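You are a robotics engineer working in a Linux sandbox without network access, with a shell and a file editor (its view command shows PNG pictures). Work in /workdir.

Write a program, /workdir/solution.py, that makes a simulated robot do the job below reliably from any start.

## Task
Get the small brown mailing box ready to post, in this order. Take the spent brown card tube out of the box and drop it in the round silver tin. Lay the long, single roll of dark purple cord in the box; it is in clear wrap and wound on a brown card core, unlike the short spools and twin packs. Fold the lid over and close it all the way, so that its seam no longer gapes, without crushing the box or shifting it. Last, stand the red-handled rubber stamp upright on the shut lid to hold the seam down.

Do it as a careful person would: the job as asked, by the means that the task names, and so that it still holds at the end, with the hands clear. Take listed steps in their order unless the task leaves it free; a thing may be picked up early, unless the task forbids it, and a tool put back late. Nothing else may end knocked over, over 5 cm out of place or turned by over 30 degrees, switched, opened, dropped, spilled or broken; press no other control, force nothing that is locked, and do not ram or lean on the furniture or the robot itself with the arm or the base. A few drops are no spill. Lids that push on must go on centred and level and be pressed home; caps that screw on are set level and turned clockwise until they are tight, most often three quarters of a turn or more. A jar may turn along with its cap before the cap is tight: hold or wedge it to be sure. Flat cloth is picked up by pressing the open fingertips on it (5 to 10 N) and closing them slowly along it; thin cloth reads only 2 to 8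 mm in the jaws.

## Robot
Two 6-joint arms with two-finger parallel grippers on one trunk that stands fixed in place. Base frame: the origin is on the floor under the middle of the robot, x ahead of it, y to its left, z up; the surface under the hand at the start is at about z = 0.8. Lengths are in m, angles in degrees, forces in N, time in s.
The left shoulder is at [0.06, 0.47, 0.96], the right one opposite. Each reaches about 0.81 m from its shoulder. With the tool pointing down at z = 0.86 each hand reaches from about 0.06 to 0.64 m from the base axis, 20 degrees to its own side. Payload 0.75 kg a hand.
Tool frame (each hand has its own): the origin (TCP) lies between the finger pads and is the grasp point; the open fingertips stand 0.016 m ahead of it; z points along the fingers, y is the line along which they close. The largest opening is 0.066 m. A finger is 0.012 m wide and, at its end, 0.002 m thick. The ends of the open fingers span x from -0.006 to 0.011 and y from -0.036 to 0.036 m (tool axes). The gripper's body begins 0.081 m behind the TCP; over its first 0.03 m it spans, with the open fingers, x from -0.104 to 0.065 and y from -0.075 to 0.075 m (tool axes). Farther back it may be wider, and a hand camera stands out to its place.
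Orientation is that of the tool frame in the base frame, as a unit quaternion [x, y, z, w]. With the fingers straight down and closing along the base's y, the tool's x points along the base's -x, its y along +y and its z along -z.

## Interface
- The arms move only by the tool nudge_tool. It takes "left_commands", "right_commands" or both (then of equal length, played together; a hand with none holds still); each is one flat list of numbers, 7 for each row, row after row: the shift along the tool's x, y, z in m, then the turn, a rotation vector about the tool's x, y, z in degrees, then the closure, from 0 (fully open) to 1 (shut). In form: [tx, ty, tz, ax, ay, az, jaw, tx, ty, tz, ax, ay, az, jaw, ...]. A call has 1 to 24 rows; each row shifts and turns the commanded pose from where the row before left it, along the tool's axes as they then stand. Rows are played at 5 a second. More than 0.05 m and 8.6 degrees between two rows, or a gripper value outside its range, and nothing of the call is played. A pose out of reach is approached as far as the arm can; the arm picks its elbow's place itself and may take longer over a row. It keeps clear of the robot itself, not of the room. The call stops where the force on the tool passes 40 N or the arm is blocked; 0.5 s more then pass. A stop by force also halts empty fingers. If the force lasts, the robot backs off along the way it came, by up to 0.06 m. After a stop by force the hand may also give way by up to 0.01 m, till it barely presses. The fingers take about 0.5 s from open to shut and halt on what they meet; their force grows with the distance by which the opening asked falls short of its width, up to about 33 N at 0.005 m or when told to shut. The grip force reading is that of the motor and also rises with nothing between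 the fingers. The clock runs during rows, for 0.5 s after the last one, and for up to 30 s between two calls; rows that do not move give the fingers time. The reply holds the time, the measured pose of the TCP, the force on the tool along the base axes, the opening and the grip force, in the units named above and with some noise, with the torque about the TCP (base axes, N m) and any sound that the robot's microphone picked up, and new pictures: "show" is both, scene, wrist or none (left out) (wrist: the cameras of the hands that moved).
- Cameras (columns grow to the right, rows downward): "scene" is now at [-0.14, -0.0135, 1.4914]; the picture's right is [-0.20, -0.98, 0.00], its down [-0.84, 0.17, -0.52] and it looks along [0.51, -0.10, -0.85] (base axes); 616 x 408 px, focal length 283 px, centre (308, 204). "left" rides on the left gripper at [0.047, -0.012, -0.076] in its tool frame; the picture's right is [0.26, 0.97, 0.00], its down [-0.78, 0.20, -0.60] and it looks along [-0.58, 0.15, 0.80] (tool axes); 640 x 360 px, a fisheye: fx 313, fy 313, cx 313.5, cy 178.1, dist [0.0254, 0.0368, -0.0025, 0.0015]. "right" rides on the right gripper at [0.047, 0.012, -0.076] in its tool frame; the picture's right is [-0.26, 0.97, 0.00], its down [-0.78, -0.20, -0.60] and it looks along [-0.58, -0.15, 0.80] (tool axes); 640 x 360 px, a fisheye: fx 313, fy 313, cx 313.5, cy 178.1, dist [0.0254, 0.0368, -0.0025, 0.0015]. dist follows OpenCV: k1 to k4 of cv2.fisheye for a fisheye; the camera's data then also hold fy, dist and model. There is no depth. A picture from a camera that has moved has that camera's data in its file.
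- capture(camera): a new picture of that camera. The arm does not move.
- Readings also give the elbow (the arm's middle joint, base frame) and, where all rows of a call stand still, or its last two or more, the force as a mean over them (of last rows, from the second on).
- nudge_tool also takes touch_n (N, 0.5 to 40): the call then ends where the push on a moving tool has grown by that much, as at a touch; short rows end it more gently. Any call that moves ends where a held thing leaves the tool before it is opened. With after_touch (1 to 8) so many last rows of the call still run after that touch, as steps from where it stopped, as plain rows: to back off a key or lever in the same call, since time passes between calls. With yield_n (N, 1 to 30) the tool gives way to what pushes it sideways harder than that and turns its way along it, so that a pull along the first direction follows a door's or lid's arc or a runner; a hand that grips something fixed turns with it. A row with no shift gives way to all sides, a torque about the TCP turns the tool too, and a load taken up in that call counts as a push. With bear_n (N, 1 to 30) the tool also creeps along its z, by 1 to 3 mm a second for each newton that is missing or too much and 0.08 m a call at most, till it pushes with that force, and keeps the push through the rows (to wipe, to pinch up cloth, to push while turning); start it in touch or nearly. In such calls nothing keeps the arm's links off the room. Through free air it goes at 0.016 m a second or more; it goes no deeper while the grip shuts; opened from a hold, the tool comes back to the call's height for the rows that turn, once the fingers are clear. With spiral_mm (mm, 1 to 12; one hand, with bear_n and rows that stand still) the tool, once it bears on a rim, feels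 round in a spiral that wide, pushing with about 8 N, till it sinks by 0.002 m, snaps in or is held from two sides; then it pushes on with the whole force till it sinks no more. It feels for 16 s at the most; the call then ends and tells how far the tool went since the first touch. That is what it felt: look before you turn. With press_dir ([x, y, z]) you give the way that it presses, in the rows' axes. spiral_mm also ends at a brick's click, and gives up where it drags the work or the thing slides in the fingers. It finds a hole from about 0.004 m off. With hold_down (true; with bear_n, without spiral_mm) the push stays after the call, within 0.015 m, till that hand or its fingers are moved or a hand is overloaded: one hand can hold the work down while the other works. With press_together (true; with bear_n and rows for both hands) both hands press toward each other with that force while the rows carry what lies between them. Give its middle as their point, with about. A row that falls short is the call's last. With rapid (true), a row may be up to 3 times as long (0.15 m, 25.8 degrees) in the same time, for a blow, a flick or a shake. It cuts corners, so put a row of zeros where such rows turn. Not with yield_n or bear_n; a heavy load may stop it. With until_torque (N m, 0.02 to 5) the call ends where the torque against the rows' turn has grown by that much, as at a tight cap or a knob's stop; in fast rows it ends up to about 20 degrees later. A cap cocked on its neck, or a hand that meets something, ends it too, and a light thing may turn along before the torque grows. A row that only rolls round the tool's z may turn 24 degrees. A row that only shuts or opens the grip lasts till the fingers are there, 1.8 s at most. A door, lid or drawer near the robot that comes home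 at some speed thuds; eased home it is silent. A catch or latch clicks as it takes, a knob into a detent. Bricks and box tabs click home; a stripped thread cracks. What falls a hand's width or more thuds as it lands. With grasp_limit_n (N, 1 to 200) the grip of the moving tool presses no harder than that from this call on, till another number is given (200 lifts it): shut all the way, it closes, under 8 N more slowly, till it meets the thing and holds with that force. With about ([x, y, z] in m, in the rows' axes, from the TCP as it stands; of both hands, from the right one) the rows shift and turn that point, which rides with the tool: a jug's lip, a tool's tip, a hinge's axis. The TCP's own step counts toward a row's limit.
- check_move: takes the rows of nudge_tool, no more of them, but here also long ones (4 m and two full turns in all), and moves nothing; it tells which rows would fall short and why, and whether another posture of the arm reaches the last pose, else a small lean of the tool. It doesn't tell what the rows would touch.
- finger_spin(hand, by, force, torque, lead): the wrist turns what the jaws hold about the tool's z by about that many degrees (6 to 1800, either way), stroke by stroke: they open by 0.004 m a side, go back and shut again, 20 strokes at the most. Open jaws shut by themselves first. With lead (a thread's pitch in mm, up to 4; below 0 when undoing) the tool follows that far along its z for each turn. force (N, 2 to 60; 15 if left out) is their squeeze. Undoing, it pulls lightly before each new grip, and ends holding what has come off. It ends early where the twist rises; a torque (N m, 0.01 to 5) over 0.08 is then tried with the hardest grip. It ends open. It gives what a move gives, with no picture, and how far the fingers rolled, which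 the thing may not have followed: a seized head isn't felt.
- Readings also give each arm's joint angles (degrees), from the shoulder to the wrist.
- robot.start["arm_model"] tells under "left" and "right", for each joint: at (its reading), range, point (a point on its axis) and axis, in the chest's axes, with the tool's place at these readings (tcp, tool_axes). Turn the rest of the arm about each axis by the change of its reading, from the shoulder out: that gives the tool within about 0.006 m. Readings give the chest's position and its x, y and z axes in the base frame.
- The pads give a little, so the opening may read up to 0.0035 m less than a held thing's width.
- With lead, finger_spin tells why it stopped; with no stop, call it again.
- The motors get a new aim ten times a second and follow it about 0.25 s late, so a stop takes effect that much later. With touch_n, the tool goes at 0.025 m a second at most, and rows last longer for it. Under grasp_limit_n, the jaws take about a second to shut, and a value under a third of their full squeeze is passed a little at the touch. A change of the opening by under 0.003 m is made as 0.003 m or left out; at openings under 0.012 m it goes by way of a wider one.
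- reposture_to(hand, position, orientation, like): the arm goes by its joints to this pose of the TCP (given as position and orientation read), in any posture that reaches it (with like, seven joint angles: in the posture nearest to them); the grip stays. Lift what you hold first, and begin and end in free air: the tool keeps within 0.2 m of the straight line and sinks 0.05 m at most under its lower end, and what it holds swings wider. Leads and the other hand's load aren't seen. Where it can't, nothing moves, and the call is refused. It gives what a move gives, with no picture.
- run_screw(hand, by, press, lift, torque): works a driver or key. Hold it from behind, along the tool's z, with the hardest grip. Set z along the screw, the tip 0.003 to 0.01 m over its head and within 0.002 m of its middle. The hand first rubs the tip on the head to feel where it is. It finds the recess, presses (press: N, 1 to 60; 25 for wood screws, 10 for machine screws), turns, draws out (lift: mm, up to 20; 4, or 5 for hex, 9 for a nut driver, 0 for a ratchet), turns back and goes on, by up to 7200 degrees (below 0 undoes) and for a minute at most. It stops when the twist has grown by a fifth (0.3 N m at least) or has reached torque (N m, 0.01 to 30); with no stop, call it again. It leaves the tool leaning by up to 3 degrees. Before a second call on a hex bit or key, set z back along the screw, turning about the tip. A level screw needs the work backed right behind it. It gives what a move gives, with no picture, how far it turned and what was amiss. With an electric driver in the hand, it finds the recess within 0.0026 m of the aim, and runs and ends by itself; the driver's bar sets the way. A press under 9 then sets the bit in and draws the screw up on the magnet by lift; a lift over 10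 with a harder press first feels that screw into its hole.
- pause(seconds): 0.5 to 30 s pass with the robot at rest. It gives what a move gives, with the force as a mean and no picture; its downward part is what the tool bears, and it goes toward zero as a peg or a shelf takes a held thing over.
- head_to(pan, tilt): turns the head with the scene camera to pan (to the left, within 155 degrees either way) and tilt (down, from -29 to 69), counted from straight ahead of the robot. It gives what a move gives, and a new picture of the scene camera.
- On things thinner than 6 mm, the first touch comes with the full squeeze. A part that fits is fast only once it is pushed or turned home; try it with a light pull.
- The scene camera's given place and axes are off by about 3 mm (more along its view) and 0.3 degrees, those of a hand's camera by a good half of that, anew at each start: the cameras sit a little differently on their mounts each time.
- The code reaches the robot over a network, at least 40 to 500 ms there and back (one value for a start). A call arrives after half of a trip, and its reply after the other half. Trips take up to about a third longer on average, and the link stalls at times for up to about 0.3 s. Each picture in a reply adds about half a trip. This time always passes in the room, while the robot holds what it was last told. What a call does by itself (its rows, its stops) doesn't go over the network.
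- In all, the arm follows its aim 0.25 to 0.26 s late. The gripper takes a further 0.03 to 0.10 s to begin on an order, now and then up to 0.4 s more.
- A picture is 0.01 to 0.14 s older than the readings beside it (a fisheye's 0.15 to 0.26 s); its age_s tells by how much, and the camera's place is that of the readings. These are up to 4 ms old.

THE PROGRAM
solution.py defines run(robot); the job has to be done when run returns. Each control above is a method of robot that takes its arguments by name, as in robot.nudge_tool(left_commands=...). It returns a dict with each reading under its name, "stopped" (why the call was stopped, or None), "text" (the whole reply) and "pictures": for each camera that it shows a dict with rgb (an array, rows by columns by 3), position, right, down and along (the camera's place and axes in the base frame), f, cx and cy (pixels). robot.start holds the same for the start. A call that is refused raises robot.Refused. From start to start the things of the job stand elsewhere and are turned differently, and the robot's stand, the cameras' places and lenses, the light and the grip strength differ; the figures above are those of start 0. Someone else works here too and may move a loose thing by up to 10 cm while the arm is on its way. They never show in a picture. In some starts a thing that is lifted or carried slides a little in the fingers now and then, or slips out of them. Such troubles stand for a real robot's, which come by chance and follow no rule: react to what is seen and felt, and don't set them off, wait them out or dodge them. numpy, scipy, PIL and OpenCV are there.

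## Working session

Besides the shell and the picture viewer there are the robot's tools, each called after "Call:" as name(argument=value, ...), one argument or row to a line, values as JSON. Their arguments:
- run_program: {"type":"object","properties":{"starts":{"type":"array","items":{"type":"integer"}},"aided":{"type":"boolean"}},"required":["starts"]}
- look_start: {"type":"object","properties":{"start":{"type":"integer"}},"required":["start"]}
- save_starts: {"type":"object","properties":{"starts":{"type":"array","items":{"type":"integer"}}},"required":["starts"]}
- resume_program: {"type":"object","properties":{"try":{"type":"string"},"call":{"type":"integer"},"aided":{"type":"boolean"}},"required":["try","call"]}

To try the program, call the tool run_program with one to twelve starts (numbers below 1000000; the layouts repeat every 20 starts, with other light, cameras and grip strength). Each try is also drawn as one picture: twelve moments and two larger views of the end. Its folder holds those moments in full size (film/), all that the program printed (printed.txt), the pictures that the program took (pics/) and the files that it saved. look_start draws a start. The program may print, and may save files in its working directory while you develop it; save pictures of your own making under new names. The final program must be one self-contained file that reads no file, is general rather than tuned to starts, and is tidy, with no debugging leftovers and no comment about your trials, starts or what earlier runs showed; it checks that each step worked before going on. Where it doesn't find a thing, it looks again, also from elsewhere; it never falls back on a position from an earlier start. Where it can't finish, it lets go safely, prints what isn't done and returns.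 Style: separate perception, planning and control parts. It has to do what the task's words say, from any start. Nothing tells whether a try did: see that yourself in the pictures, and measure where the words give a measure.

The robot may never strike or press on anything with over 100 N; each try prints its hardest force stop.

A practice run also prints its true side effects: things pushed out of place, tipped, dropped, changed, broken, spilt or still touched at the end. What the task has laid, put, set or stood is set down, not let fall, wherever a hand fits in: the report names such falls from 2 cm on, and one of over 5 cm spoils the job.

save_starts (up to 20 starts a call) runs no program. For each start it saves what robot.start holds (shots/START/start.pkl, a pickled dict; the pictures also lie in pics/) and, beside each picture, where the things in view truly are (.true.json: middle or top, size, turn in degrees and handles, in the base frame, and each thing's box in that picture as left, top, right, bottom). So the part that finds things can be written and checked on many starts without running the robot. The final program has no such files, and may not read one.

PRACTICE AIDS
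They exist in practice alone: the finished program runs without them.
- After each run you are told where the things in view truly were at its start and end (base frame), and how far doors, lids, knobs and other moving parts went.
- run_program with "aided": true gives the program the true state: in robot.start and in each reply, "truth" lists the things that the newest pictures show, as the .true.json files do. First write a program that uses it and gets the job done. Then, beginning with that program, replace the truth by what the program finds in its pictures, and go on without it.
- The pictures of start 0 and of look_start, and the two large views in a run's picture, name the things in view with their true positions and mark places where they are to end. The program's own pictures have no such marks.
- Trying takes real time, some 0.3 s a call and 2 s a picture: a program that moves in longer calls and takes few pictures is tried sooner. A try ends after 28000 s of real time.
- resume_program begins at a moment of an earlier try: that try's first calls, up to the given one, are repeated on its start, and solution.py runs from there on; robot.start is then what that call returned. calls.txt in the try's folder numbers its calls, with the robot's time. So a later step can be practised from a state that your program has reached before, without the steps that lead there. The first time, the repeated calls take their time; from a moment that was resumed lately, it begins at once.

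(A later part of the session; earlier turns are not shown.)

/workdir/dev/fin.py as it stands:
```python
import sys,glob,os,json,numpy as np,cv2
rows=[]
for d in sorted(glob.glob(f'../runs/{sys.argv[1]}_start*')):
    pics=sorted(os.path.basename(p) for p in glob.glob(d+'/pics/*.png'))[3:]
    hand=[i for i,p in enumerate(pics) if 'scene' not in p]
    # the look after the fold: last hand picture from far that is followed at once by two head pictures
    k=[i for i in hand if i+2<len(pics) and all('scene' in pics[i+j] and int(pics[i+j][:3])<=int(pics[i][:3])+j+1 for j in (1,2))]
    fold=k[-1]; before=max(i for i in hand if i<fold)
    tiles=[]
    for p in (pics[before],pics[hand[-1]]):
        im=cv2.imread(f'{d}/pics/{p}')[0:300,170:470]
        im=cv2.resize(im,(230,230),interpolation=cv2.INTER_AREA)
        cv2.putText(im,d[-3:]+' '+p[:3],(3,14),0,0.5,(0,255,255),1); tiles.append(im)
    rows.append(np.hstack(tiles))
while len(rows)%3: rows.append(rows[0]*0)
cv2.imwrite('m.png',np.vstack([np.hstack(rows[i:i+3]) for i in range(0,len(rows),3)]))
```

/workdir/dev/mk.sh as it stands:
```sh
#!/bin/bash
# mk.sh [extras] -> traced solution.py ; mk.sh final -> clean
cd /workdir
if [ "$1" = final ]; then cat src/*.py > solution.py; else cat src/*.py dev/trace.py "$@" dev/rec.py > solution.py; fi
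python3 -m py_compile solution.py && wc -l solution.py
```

```bash
cd /workdir; cat src_055/60_job.py
```

```text
# ======================================================================== the job

# How far the joints' offsets may be off: before any look, after one elsewhere, and after one close by.
UNKNOWN = np.array([1.2, 1.2, 1.5, 2.0, 2.0, 3.0])
ROUGH = np.array([0.4, 0.4, 0.4, 1.0, 1.0, 1.0])
FINE = np.array([0.15, 0.15, 0.15, 0.3, 0.3, 0.3])
SEEN = 0.5            # the least rating of a sighting that is believed
SHUT = 2.2            # the most that the lid's angle may measure when it is shut
DANGLING = TABLE + 0.14      # at this height of the hand, a load clears the walls however it hangs


class Unfinished(Exception):
    """The job can't go on."""


def in_tin(bench):
    spot = np.r_[bench[Tin].state[:2], TABLE + Tin.FLOOR]
    return Goal(spot, None, np.outer([0.005, 0.011, 0.017, 0.035], UP), TABLE + Tin.HEIGHT, Tin)


def in_box(bench):
    """The hand goes in and out at a slant, to get under the flap of the open lid."""
    position, (ahead, across, _) = bench[Box].pose()[0], bench[Box].pose()[1].T
    return Goal(position + (Box.FLOOR + 0.002) * UP, np.outer([1, -1], across),
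                np.outer(np.arange(-0.012, 0.007, 0.002), ahead), TABLE + Box.HEIGHT, Box, UP + 0.3 * ahead)


def on_lid(bench):
    spot = placed(bench[Box].opened(0).lid(), [0.069, 0, 0.001])
    return Goal(spot, UP[None], np.zeros((1, 3)), spot[2], Box)


def arrived(bench, thing, goal):
    """Whether the thing rests, pointing as it should, in or on the goal's landmark."""
    corners, axis = np.concatenate(thing.corners()), thing.pose()[1][:, 2]
    if goal.rim > goal.spot[2]:
        return bench[goal.landmark].inset(corners).min() > -0.006 and corners[:, 2].max() < goal.rim + 0.003
    return np.linalg.norm((thing.middle() - goal.spot)[:2]) < 0.02 and (goal.ways @ axis).max() > 0.98


class Job:
    def __init__(self, robot):
        self.robot, self.bench, self.calibrations = robot, Bench(), {}
        self.arms = [Arm(robot, side) for side in ("left", "right")]
        self.steps = [("drop the card tube in the tin", lambda: self.deliver(Tube, in_tin)),
                      ("lay the roll of cord in the box", lambda: self.deliver(Roll, in_box)),
                      ("close the lid", self.shut_lid),
                      ("stand the stamp on the lid", lambda: self.deliver(Stamp, on_lid))]

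    # ---------------------------------------------------------------- getting about

    def travel(self, arm, goal):
        """Go round the things to the pose. The roll goes in short legs, and no further once it is twisted."""
        for other in self.arms:
            if other is not arm and goal is not arm.home:
                self.park(other)
        points, room = hand_points(arm.width(), arm.load), Room(self.bench.blocks(type(arm.load)) + Bench.STOCK)
        for _ in range(3):
            way = route(arm.kinematics, arm.pose(), goal, points, room, 0.015 if arm.load else 0.03)
            leg = 4 if isinstance(arm.load, Roll) else len(way)
            if all(arm.twisted() or arm.follow(way[first:first + leg]) for first in range(0, len(way), leg)):
                return
        raise Unfinished(f"the {arm.side} arm is blocked")

    def park(self, arm):
        if arm.distance(arm.home) > 0.06:
            self.travel(arm, arm.home)

    def nearest_arm(self, point):
        """The arm that holds something or else the one nearest to the point, and easy axes for its tool there."""
        arm = min(self.arms, key=lambda arm: (not arm.load, np.linalg.norm(point - arm.kinematics.shoulder)))
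        return arm, attitude(bearing(point - arm.kinematics.shoulder), 15)

    # ---------------------------------------------------------------- looking

    def look_at(self, arm, point, tool, distance, spread):
        pose = viewpoint(arm, self.bench, point, tool, distance)
        if pose:
            self.travel(arm, pose)
            if not arm.load:
                arm.grip(arm.OPEN)
        return self.look(arm, spread)

    def look(self, arm, spread):
        """The hand's view; it also shows where the hand's load is now."""
        view = arm.look(spread)
        if arm.load:
            sighting = find_in_hand(view, arm.load)
            if sighting.rating > 0.35:
                arm.load = sighting.thing
            self.bench[type(arm.load)] = arm.placed_load()
        return view

    def overview(self, pan=0, tilt=52):
        return View(self.robot.head_to(pan=pan, tilt=tilt)["pictures"]["scene"])

    def further_views(self, near, small):
        """Views from the head, unless the thing is small, and from the hands over all of the bench."""
        for pan, tilt in () if small else ((0, 52), (25, 42), (-25, 42)):
            for arm in self.arms:
                self.park(arm)
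            yield self.overview(pan, tilt)
        spots = [near, *cuboid((0.28, 0.44), np.arange(-0.4, 0.41, 0.16), [TABLE + 0.02])]
        for spot in sorted(spots, key=lambda spot: np.linalg.norm(spot - near)):
            arm, tool = self.nearest_arm(spot)
            if not arm.load:
                yield self.look_at(arm, spot, attitude(heading(tool), -10), 0.28, FINE)

    def search(self, kind):
        """Put the thing on the bench wherever it seems to be, and yield each time, till no view is left."""
        near = self.bench[kind].middle() if kind in self.bench else np.r_[WORK_AREA.mean(0), TABLE]
        for view in self.further_views(near, kind is Tube):
            sighting = find(view, self.bench, kind, near, 1.0)
            if sighting.rating > SEEN:
                self.bench[kind] = sighting.thing
                yield
        raise Unfinished(f"the {kind.NAME} is nowhere to be seen")

    def survey(self):
        for arm in self.arms:
            self.park(arm)
        view, middle = self.overview(), np.r_[WORK_AREA.mean(0), TABLE]
        for kind in (Box, Tin, Stamp, Roll):
            sighting = find(view, self.bench, kind, middle, 1.0)
            if sighting.rating > SEEN:
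                self.bench[kind] = sighting.thing
            else:
                next(self.search(kind))
        self.bench[Tube] = Tube(placed(self.bench[Box].pose(), UP * (Box.FLOOR + Tube.LENGTH / 2)))

    def has_moved(self, kind):
        """Whether the head's camera finds the box or the tin in a new place; if so, the bench is updated."""
        before = self.bench[kind]
        sighting = find(self.overview(), self.bench, kind, before.middle(), 0.03)
        if sighting.rating < SEEN:
            next(self.search(kind))
        elif np.linalg.norm(sighting.thing.corners()[0] - before.corners()[0], axis=1).max() > 0.006:
            self.bench[kind] = before.at(*sighting.thing.pose())
        return self.bench[kind] is not before

    def calibrate(self, arm):
        """Look at the box from the hand and from the head, which gives the arm's offsets and the lid's angle."""
        hints = self.search(Box)
        for _ in range(6):
            point, across = self.bench[Box].middle() + 0.015 * UP, self.bench[Box].pose()[1][:, 1] * -arm.home[0][1]
            view = self.look_at(arm, point, attitude(bearing(across), 20), 0.28, UNKNOWN)
            if self.has_moved(Box) and np.linalg.norm((self.bench[Box].middle() - point)[:2]) > 0.02:
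                continue
            sighting = align(view, self.bench, Box, 0.03, (-8, -4, 0, 4, 8))
            if sighting.rating > SEEN:
                self.bench[Box] = self.bench[Box].opened(sighting.thing.angle)
                arm.offsets = self.calibrations[arm] = sighting.error
                return
            next(hints)
        raise Unfinished("the mailing box can't be made out")

    def still_there(self, arm, view, kind, tolerance):
        """Whether the hand's view shows the thing about where it was; if so, it corrects the arm's offsets."""
        sighting = align(view, self.bench, kind, 0.015)
        there = sighting.rating > SEEN and np.linalg.norm(view.tool(sighting.error)[0] - view.tool()[0]) < tolerance
        if there:
            arm.offsets = view.error = sighting.error
        return there

    def in_place(self, arm, view, kind):
        """Whether the box or the tin is where it was, as the hand's view or else the head shows it."""
        if not self.still_there(arm, view, kind, 0.012):
            if self.has_moved(kind):
                return False
            self.still_there(arm, view, kind, 0.02)
        return True

    def inspect(self, arm, kind, tool):
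        """Find a portable thing from close by; if it is far from where it was, look at it there once more."""
        hints, followed = self.search(kind), False
        while True:
            if arm not in self.calibrations:
                self.calibrate(arm)
            arm.offsets = self.calibrations[arm]
            point = self.bench[kind].middle()
            holder = self.bench.holder(point)
            target = (point + self.bench[holder or kind].middle()) / 2
            view = self.look_at(arm, target, attitude(heading(tool), kind.LEAN), 0.23 if holder is Box else 0.19, ROUGH)
            if holder:
                self.in_place(arm, view, holder)
            view.spread = FINE / 3
            sighting = find(view, self.bench, kind, point, 0.13)
            if sighting.rating > SEEN:
                self.bench[kind] = read_label(view, sighting.thing) if kind is Roll else sighting.thing
                if followed or np.linalg.norm(sighting.thing.middle() - point) < 0.05:
                    return
                followed = True
            else:
                next(hints)
                arm, tool = self.nearest_arm(self.bench[kind].middle())

    # ---------------------------------------------------------------- handling

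    def hover(self, arm, kind, pose, opening, tolerance):
        """Go short of the pose and look at the thing from there; returns whether it is still in its place."""
        if arm not in self.calibrations:
            self.calibrate(arm)
        arm.offsets = self.calibrations[arm]
        arm.grip(opening)
        self.travel(arm, backed(pose, HOVER))
        arm.settle(backed(pose, HOVER), 0.004)
        return self.still_there(arm, self.look(arm, ROUGH), kind, tolerance)

    def pick(self, arm, kind, grasp, misses):
        """Take the thing; returns whether the fingers got it. After two misses it needn't show in the last look."""
        thing = self.bench[kind]
        if not self.hover(arm, kind, grasp, self.bench.opening(thing), 0.008 + 0.003 * misses) and misses < 2:
            return False
        if self.close_in(arm, grasp, thing):
            arm.grip(0, thing.SQUEEZE)
            if arm.holds(thing):
                arm.load, arm.taken_at = in_hand(arm.pose(), thing), arm.width()
                arm.rise(0.025)
                arm.offsets = self.calibrations[arm]
                return True
            arm.grip(self.bench.opening(thing))
        arm.go(backed(grasp, HOVER))
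        return False

    def nudge(self, kind):
        """Push the thing into the open with a fingertip; returns whether a hand could get there."""
        plan = plan_nudge(self.arms, self.bench, self.bench[kind])
        if not plan:
            return False
        arm, pose, shift = plan
        self.hover(arm, kind, pose, 0, 0.01)
        if arm.settle(backed(pose, 0.022)) and arm.go(moved(pose, 0.008 * UP), 0.004, free=False):
            arm.bear_down(0.002, 2)
            arm.push(shift + max(pose[0][2] - arm.pose()[0][2], 0) * UP)
        arm.rise(HOVER, -pose[1][:, 2])
        self.bench[kind] = self.bench[kind].at(*moved(self.bench[kind].pose(), shift / 2))
        return True

    def tip_over(self, arm):
        """Set the roll down in the open, and brush the fin of its wrap down with the tip of an open finger."""
        if not self.put_aside(arm):
            return
        arm.grip(arm.OPEN)
        room, points, tool = Room(self.bench.blocks(Roll) + Bench.STOCK), hand_points(arm.OPEN), arm.pose()[1]
        tool = swing(tool[:, 1], unit(tool[:, 1] * [1, 1, 0])) @ tool
        start = np.r_[arm.pose()[0][:2], TABLE + 2.3 * Roll.RADIUS - lowest_tip(tool, arm.OPEN)], tool
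        stroke = max(np.outer([0.08, -0.08], tool[:, 1]),
                     key=lambda stroke: room.clearance(moved(start, stroke), points) - 0.01 * stroke[0])
        if room.clearance(moved(start, stroke), points) > 0.005 and arm.go(start) and arm.settle(start):
            arm.push(stroke)
        arm.rise(HOVER)
        self.bench[Roll] = self.bench[Roll].at(*moved(self.bench[Roll].pose(), stroke / 2))

    def close_in(self, arm, grasp, thing):
        """Bring the open fingers to the grasp; where that is low over the floor, they go down to touch it."""
        if not arm.settle(backed(grasp, HOVER / 2 + 0.005)):
            return False
        floor = float(self.bench.floor(thing.middle(), type(thing)))
        low = grasp[0][2] + lowest_tip(grasp[1], arm.width()) < floor + 0.012
        if low and (floor == TABLE or isinstance(thing, Roll)):
            return arm.go(moved(grasp, 0.008 * UP)) and arm.feel_floor(floor)
        return arm.settle(grasp)

    def put(self, arm, goal_on, tool):
        """Set the load down at the goal and let go of it; returns whether that could be done."""
        kind = type(arm.load)
        for _ in range(5):
            goal, room = goal_on(self.bench), Room(self.bench.blocks(kind))
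            _, release = plan_release(arm, room, arm.load, goal, arm.span(), tool)
            if not release:
                return False
            if kind is Roll:
                self.turn_load(arm, room, release[1])
            self.travel(arm, over_rim(release, arm.load, goal))
            if arm.twisted():
                return False
            view, tool = self.look(arm, ROUGH), release[1]
            if goal.landmark and not self.in_place(arm, view, goal.landmark):
                continue
            _, release = plan_release(arm, room, arm.load, goal, arm.span(), tool)
            if release and degrees_between(tool, release[1]) < 12 and self.lower(arm, release, goal):
                self.leave(arm, goal.rim - goal.spot[2] + 0.04, goal.exit)
                return True
        return False

    def leave(self, arm, height, way):
        """Let go of the load, and take the hand away from it."""
        self.bench[type(arm.load)] = arm.placed_load()
        arm.let_go()
        arm.rise(height, way)

    def set_down(self, arm):
        """Set the load down on whatever is right under it."""
        point = arm.placed_load().middle()
        for depth in np.arange(point[2] - self.bench.floor(point, type(arm.load)), 0, -0.06):
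            arm.bear_down(depth, 3)
        self.leave(arm, HOVER, -arm.pose()[1][:, 2])

    def turn_load(self, arm, room, tool):
        """Turn a long load on the spot if there is room, so that it passes over the box's wall end on."""
        turned = arm.pose()[0], tool
        if (degrees_between(arm.pose()[1], tool) > 30 and arm.kinematics.strain(turned) < 12
                and not room.risk([turned], hand_points(arm.width(), arm.load), 0.015)):
            self.travel(arm, turned)

    def lower(self, arm, release, goal):
        """Bring the load down to the release; if it meets something on the way, go back up."""
        hover = over_rim(release, arm.load, goal)
        done = arm.settle(hover, 0.005) and arm.settle(moved(hover, -0.012 * goal.exit))
        if goal.rim > goal.spot[2]:
            done = done and arm.go(release, 0.005, free=False)
        elif done:
            arm.bear_down(arm.pose()[0][2] - release[0][2] + 0.008, 3)
        if done and (arm.pose()[0][2] - release[0][2] < 0.015 or not goal.landmark):
            return True
        arm.go(hover)
        return False

    def put_aside(self, arm):
        """Set the load down on a bare spot of the bench; returns False if that had to be done by feel alone."""
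        thing = arm.placed_load()
        ways = np.array([sign * axes[:, 2] for _, axes in thing.STANCES for sign in (1, -1)])
        tilts = abs(ways[:, 2] - thing.axes[2, 2])
        spots = free_spots(self.bench, type(thing), thing.middle())
        for spot in spots:
            if self.put(arm, lambda bench: on_bench(spot, ways[tilts < tilts.min() + 0.01]), arm.pose()[1]):
                return True
        if spots and self.bench.holder(arm.pose()[0]):
            for spot in (arm.pose()[0], spots[0]):
                arm.go((np.r_[spot[:2], DANGLING], arm.pose()[1]), 0.015)
        self.set_down(arm)
        return False

    def note_slip(self, arm):
        """Expect the load on whatever is under the hand, and take the hand away; returns how far the load fell."""
        kind, point = type(arm.load), arm.placed_load().middle()
        height, axes = kind.STANCES[0]
        self.bench[kind], arm.load = kind(np.r_[point[:2], self.bench.floor(point, kind) + height], axes), None
        arm.rise(0.05)
        return point[2] - self.bench[kind].middle()[2]

    # ---------------------------------------------------------------- the steps

    def deliver(self, kind, goal_on):
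        """Bring a thing to its goal, from wherever it is or gets to, till a look shows it set down there."""
        room = Room(self.bench.blocks(kind))
        holds = plan_holds(self.arms, self.bench, room, self.bench[kind])
        plan = plan_transfer(holds, room, self.bench[kind], goal_on(self.bench))
        arm, tool = (plan.arm, plan.grasp[1]) if plan.arm else self.nearest_arm(self.bench[kind].middle())
        misses, fallen, upside_down = 0, False, False
        for tries in range(16):
            if tries and not arrived(self.bench, self.bench[kind], goal_on(self.bench)):
                for container in (Box, Tin):
                    self.has_moved(container)
            self.inspect(arm, kind, tool)
            thing, goal = self.bench[kind], goal_on(self.bench)
            there = arrived(self.bench, thing, goal)
            if there and (not fallen and (thing.flat or upside_down) or tries > 9):
                return
            plan = (plan_lift if there else plan_move)(self.arms, self.bench, thing, goal)
            if not plan.arm or misses > 2:
                if not self.nudge(kind) and not there:
                    break
                misses, upside_down = 0, False
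                continue
            arm, tool = plan.arm, plan.grasp[1]
            try:
                if not self.pick(arm, kind, plan.grasp, misses):
                    misses += 1
                    continue
                upside_down = not thing.flat and arm.taken_at > Roll.ON_EDGE
                misses, fallen, tool = 0, False, plan.release[1]
                if not (thing.flat or upside_down):
                    self.tip_over(arm)
                elif there:
                    self.set_down(arm)
                elif not self.put(arm, goal_on if plan.goal is goal else lambda bench: plan.goal, tool):
                    self.put_aside(arm)
            except Slipped:
                fallen, upside_down = self.note_slip(arm) > 0.035 and kind is not Tube, False
        raise Unfinished(f"the {kind.NAME} would not get to its place")

    def shut_lid(self):
        """Fold the lid over with a fingertip and press it home, till a look shows it shut."""
        for force in (4, 6, 8):
            arm, stroke = plan_fold(self.arms, self.bench)
            if not arm:
                raise Unfinished("no hand can get at the lid")
            arm.grip(0, 5)
            self.travel(arm, stroke[0])
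            if arm.follow(stroke, free=False):
                arm.bear_down(0.006, force)
            self.bench[Box] = self.bench[Box].opened(0)
            arm.rise(0.04)
            self.calibrate(arm)
            from_head = find(self.overview(), self.bench, Box, self.bench[Box].middle(), 0.01).thing
            if (self.bench[Box].angle + from_head.angle) / 2 < SHUT:
                return
        raise Unfinished("the lid would not shut")

    def do(self):
        self.survey()
        while self.steps:
            self.steps[0][1]()
            self.steps.pop(0)

    def withdraw(self):
        """Leave both hands empty and clear of the things."""
        for arm in self.arms:
            try:
                if arm.load:
                    self.put_aside(arm)
            except Slipped:
                self.note_slip(arm)
            except Unfinished:
                self.set_down(arm)
        for arm in self.arms:
            self.park(arm)


def run(robot):
    job = Job(robot)
    for stage in (job.do, job.withdraw):
        try:
            stage()
        except (Unfinished, Slipped, robot.Refused) as trouble:
            print(f"Stopped: {trouble}.")
    print("Not done: " + "; ".join(name for name, _ in job.steps) + "." if job.steps else "The box is ready to post.")
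```

```bash
cd /workdir; cat src_055/30_find.py
```

```text
# How sure the sighting is (from 0 to 1), the thing as seen, and the view's error that goes with it.
Sighting = namedtuple("Sighting", "rating thing error")


def likeness(view, thing):
    """How well, from 0 to 1, the thing's hues show within its outline and stay within it."""
    if not thing.HUES:
        return 1.0
    outside = np.ones_like(view.open)
    cv2.fillConvexPoly(outside, view.hull(np.concatenate(thing.corners())), 0)
    gaps = cv2.distanceTransform(outside, cv2.DIST_L2, 3) / view.pixels_per_metre(thing.middle())
    inner, outer = (view.logs[zone & (view.open > 0)] for zone in (gaps < 0.001, (0.003 < gaps) & (gaps < 0.022)))
    if min(len(inner), len(outer)) < 10:
        return 0.0
    around = np.median(outer[outer.sum(1) >= np.median(outer.sum(1))], axis=0)
    inner, outer = (((logs - around) @ np.transpose(thing.HUES)).min(1).clip(0, 1) for logs in (inner, outer))
    kept, spilt = (inner > 0.75).sum(), (outer > 0.75).sum()
    return np.percentile(inner, 85) * kept / (kept + 2 * spilt + 1)


def likely_poses(view, bench, thing, places, stances):
    """Yield the thing in distinct poses, on the places and in the stances, the best scoring first."""
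    eye, axes = view.camera()
    places = places[(unit(places - eye) @ axes[:, 2] > 0.5) & view.sees(view.project(places + 0.015 * UP))]
    size = 0.22 * (eye[2] - TABLE)
    cells = np.unique(np.round(places / [size, size, 0.01]), axis=0, return_inverse=True)[1].ravel()
    rated = []
    for group in (places[cells == cell] for cell in np.unique(cells)):
        middle = group.mean(0)
        step = thing.STEP * view.pixels_per_metre(middle)
        for height, axes in stances:
            trial = thing.at(middle + height * UP, axes)
            shifts = view.project(trial.middle() + group - middle) - view.project(trial.middle())
            scores = Outline(view, trial, 2 * step).scores(view, shifts, 0.7 + 0.8 * step)
            rated.append((scores.max(), trial.at(group[scores.argmax()] + height * UP, axes)))
    best = []
    for _, trial in sorted(rated, key=lambda rating: -rating[0]):
        if bench.admits(trial) and all(np.linalg.norm(trial.middle() - other.middle()) > 0.015
                                       or abs(trial.axes[:, 2] @ other.axes[:, 2]) < 0.93 for other in best):
            best.append(trial)
            yield trial


def best_sighting(sightings):
    return max(sightings, key=lambda sighting: sighting.rating, default=Sighting(0.0, None, None))


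def find(view, bench, kind, centre, reach):
    """Search the view for a thing of that kind up to reach from centre."""
    thing = bench.get(kind) or kind(centre)
    view = view.suited_to(thing, bench.others(kind))
    places = np.insert(grid(reach, kind.STEP) + centre[:2], 2, TABLE, axis=1)
    places = places[(WORK_AREA[0] < places[:, :2]).all(1) & (places[:, :2] < WORK_AREA[1]).all(1)]
    places[:, 2] = bench.floor(places, kind)
    by_walls = places[bench.wall_gaps(places) < 0.035]
    trials = [(trial, perched) for perched, options in enumerate(((places, kind.STANCES), (by_walls, kind.PERCHES)))
              for trial in itertools.islice(likely_poses(view, bench, thing, *options), 7)]
    settled = kind in bench and not issubclass(kind, Portable)
    if settled:
        trials.append((thing.at(*thing.pose()), False))
    error, sightings = view.error, []
    for trial, perched in trials:
        view.error, trial.spread = error, np.array(kind.SPREAD)
        trial.spread[2:5] += perched * np.array([0.002, 4, 4])
        rating = Fit(view, trial).refine() * likeness(view, trial) * bench.admits(trial)
        rating *= min(1, 0.2 + 1.3 * exposure(view, trial))
        x, y, z = trial.middle()
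        away = np.hypot(x - centre[0], y - centre[1])
        surprise = (0.3 * away + settled * min(8 * away, 0.07) + 4 * max(0, x - STOCK_LINE)
                    + 0.05 * abs(trial.axes[2, 2] - thing.axes[2, 2]) + perched * 3 * (z - TABLE - 0.01))
        sightings.append(Sighting(rating - surprise, trial, view.error))
    return best_sighting(sightings)


def align(view, bench, kind, reach, rolls=(0,)):
    """Find the hand's error from a thing that is taken to be in its place.

    The thing may seem to lie up to reach off, and the hand may be rolled by any of rolls.
    """
    view = view.suited_to(bench[kind], bench.others(kind))
    error, sightings = view.error, []
    for roll in rolls:
        view.error, trial = error, copy.deepcopy(bench[kind])
        trial.spread = np.array([0.001, 0.001, 0, 0, 0, 1, 8])[:len(trial.state)]
        fit = Fit(view, trial)
        view.error = error + np.eye(6)[5] * roll
        fit.slide(reach)
        sightings.append(Sighting(fit.refine(), trial, view.error))
    return best_sighting(sightings)


def read_label(view, roll):
    """The roll, which is known to lie flat if the label makes the top of one end brighter than the other."""
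    position, axis = roll.pose()[0], roll.pose()[1][:, 2]
    for end, shift in itertools.product((axis, -axis), (0, 0.005, 0.01)):
        side = unit(np.cross(end, UP))
        roll = roll.at(position, np.c_[np.cross(side, end), side, end])
        pixels = view.project(placed(moved(roll.pose(), shift * end), [Roll.LABEL, Roll.LABEL * [1, 1, -1]]))
        label, cord = view.sample(view.logs, pixels)[..., 1]
        roll.flat = bool(view.sees(pixels).mean() > 0.9 and np.percentile(label, 40) - np.median(cord) > 0.43)
        if roll.flat:
            break
    return roll


def find_in_hand(view, load):
    """Fit the load, whose pose is given in the tool frame, to its hand's view; it may or may not have slid."""
    view, sightings = view.from_tool().suited_to(load), []
    for pitch, (shift, freedom) in itertools.product(load.PITCHES, ((0, 0.25), (0, 1), (-0.015, 1), (0.015, 1))):
        trial = load.at(*chained((np.array([shift, 0, 0]), rotation([0, pitch, 0])), load.pose()))
        trial.spread = np.array([0.008 * freedom, 0.002, 0.004, 2, 6 * freedom, 4])
        fit = Fit(view, trial)
        fit.slide(0.006 * freedom)
        rating = fit.refine() * likeness(view, trial)
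        surprise = degrees_between(trial.pose()[1], load.pose()[1]) / 300
        sightings.append(Sighting(rating - surprise - 4 * np.linalg.norm(trial.middle() - load.middle()), trial, None))
    return best_sighting(sightings)
```

```bash
cd /workdir/dev; python3 fin.py 055
```

```text
(no output)
```

View /workdir/dev/m.png

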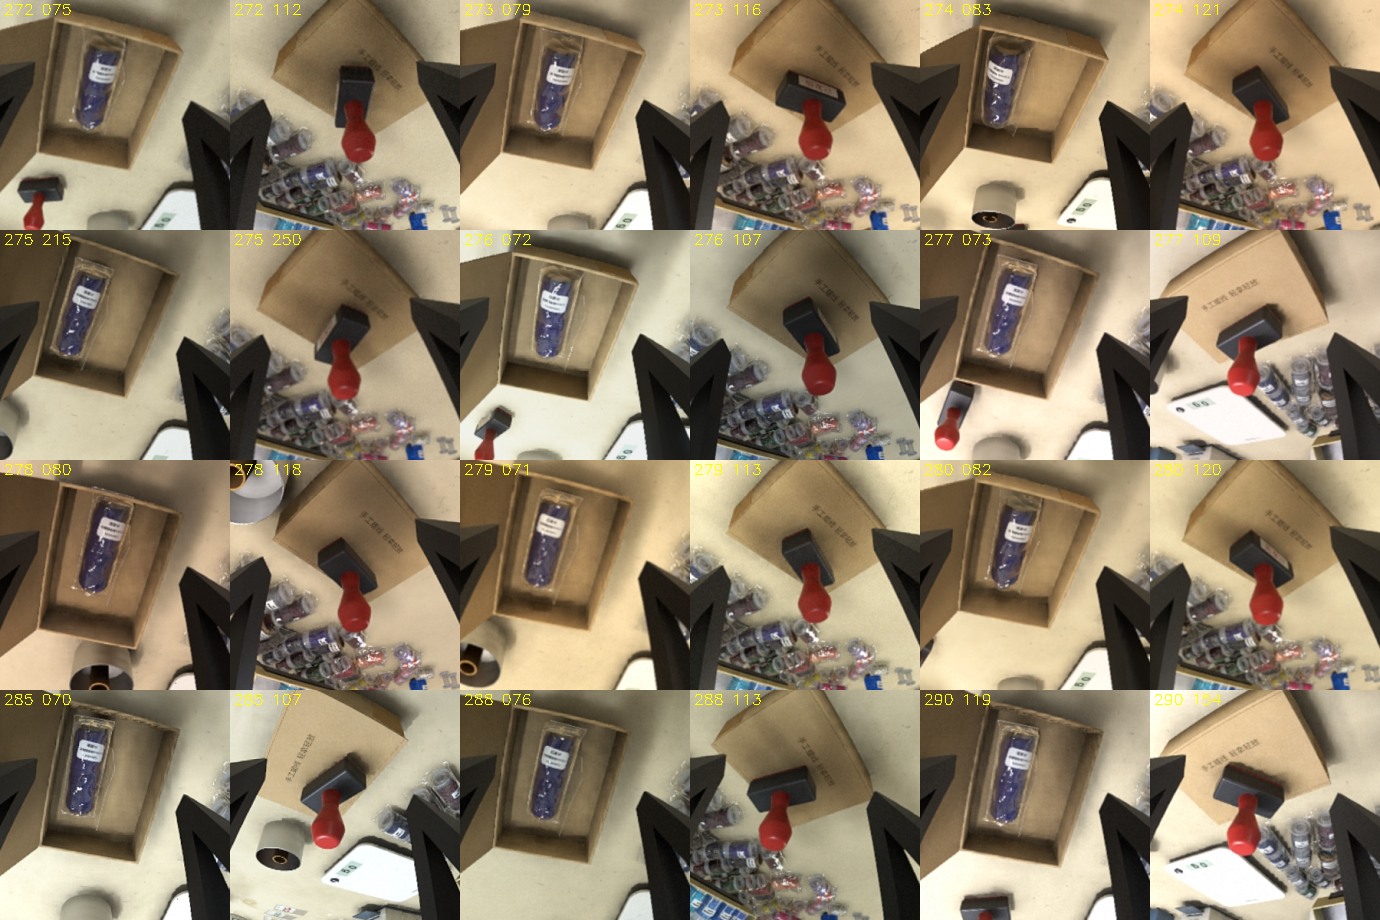

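```bash
cd /workdir; mkdir -p dev/src_tilt; cp src/*.py dev/src_tilt/; cp src_055/*.py src/; bash dev/mk.sh final; md5sum solution.py dev/final_v2.py.txt; python3 -m py_compile solution.py && echo ok
```

```text
1764 solution.py
43f8579ca61f93aada842134bded1ced  solution.py
43f8579ca61f93aada842134bded1ced  dev/final_v2.py.txt
ok
```

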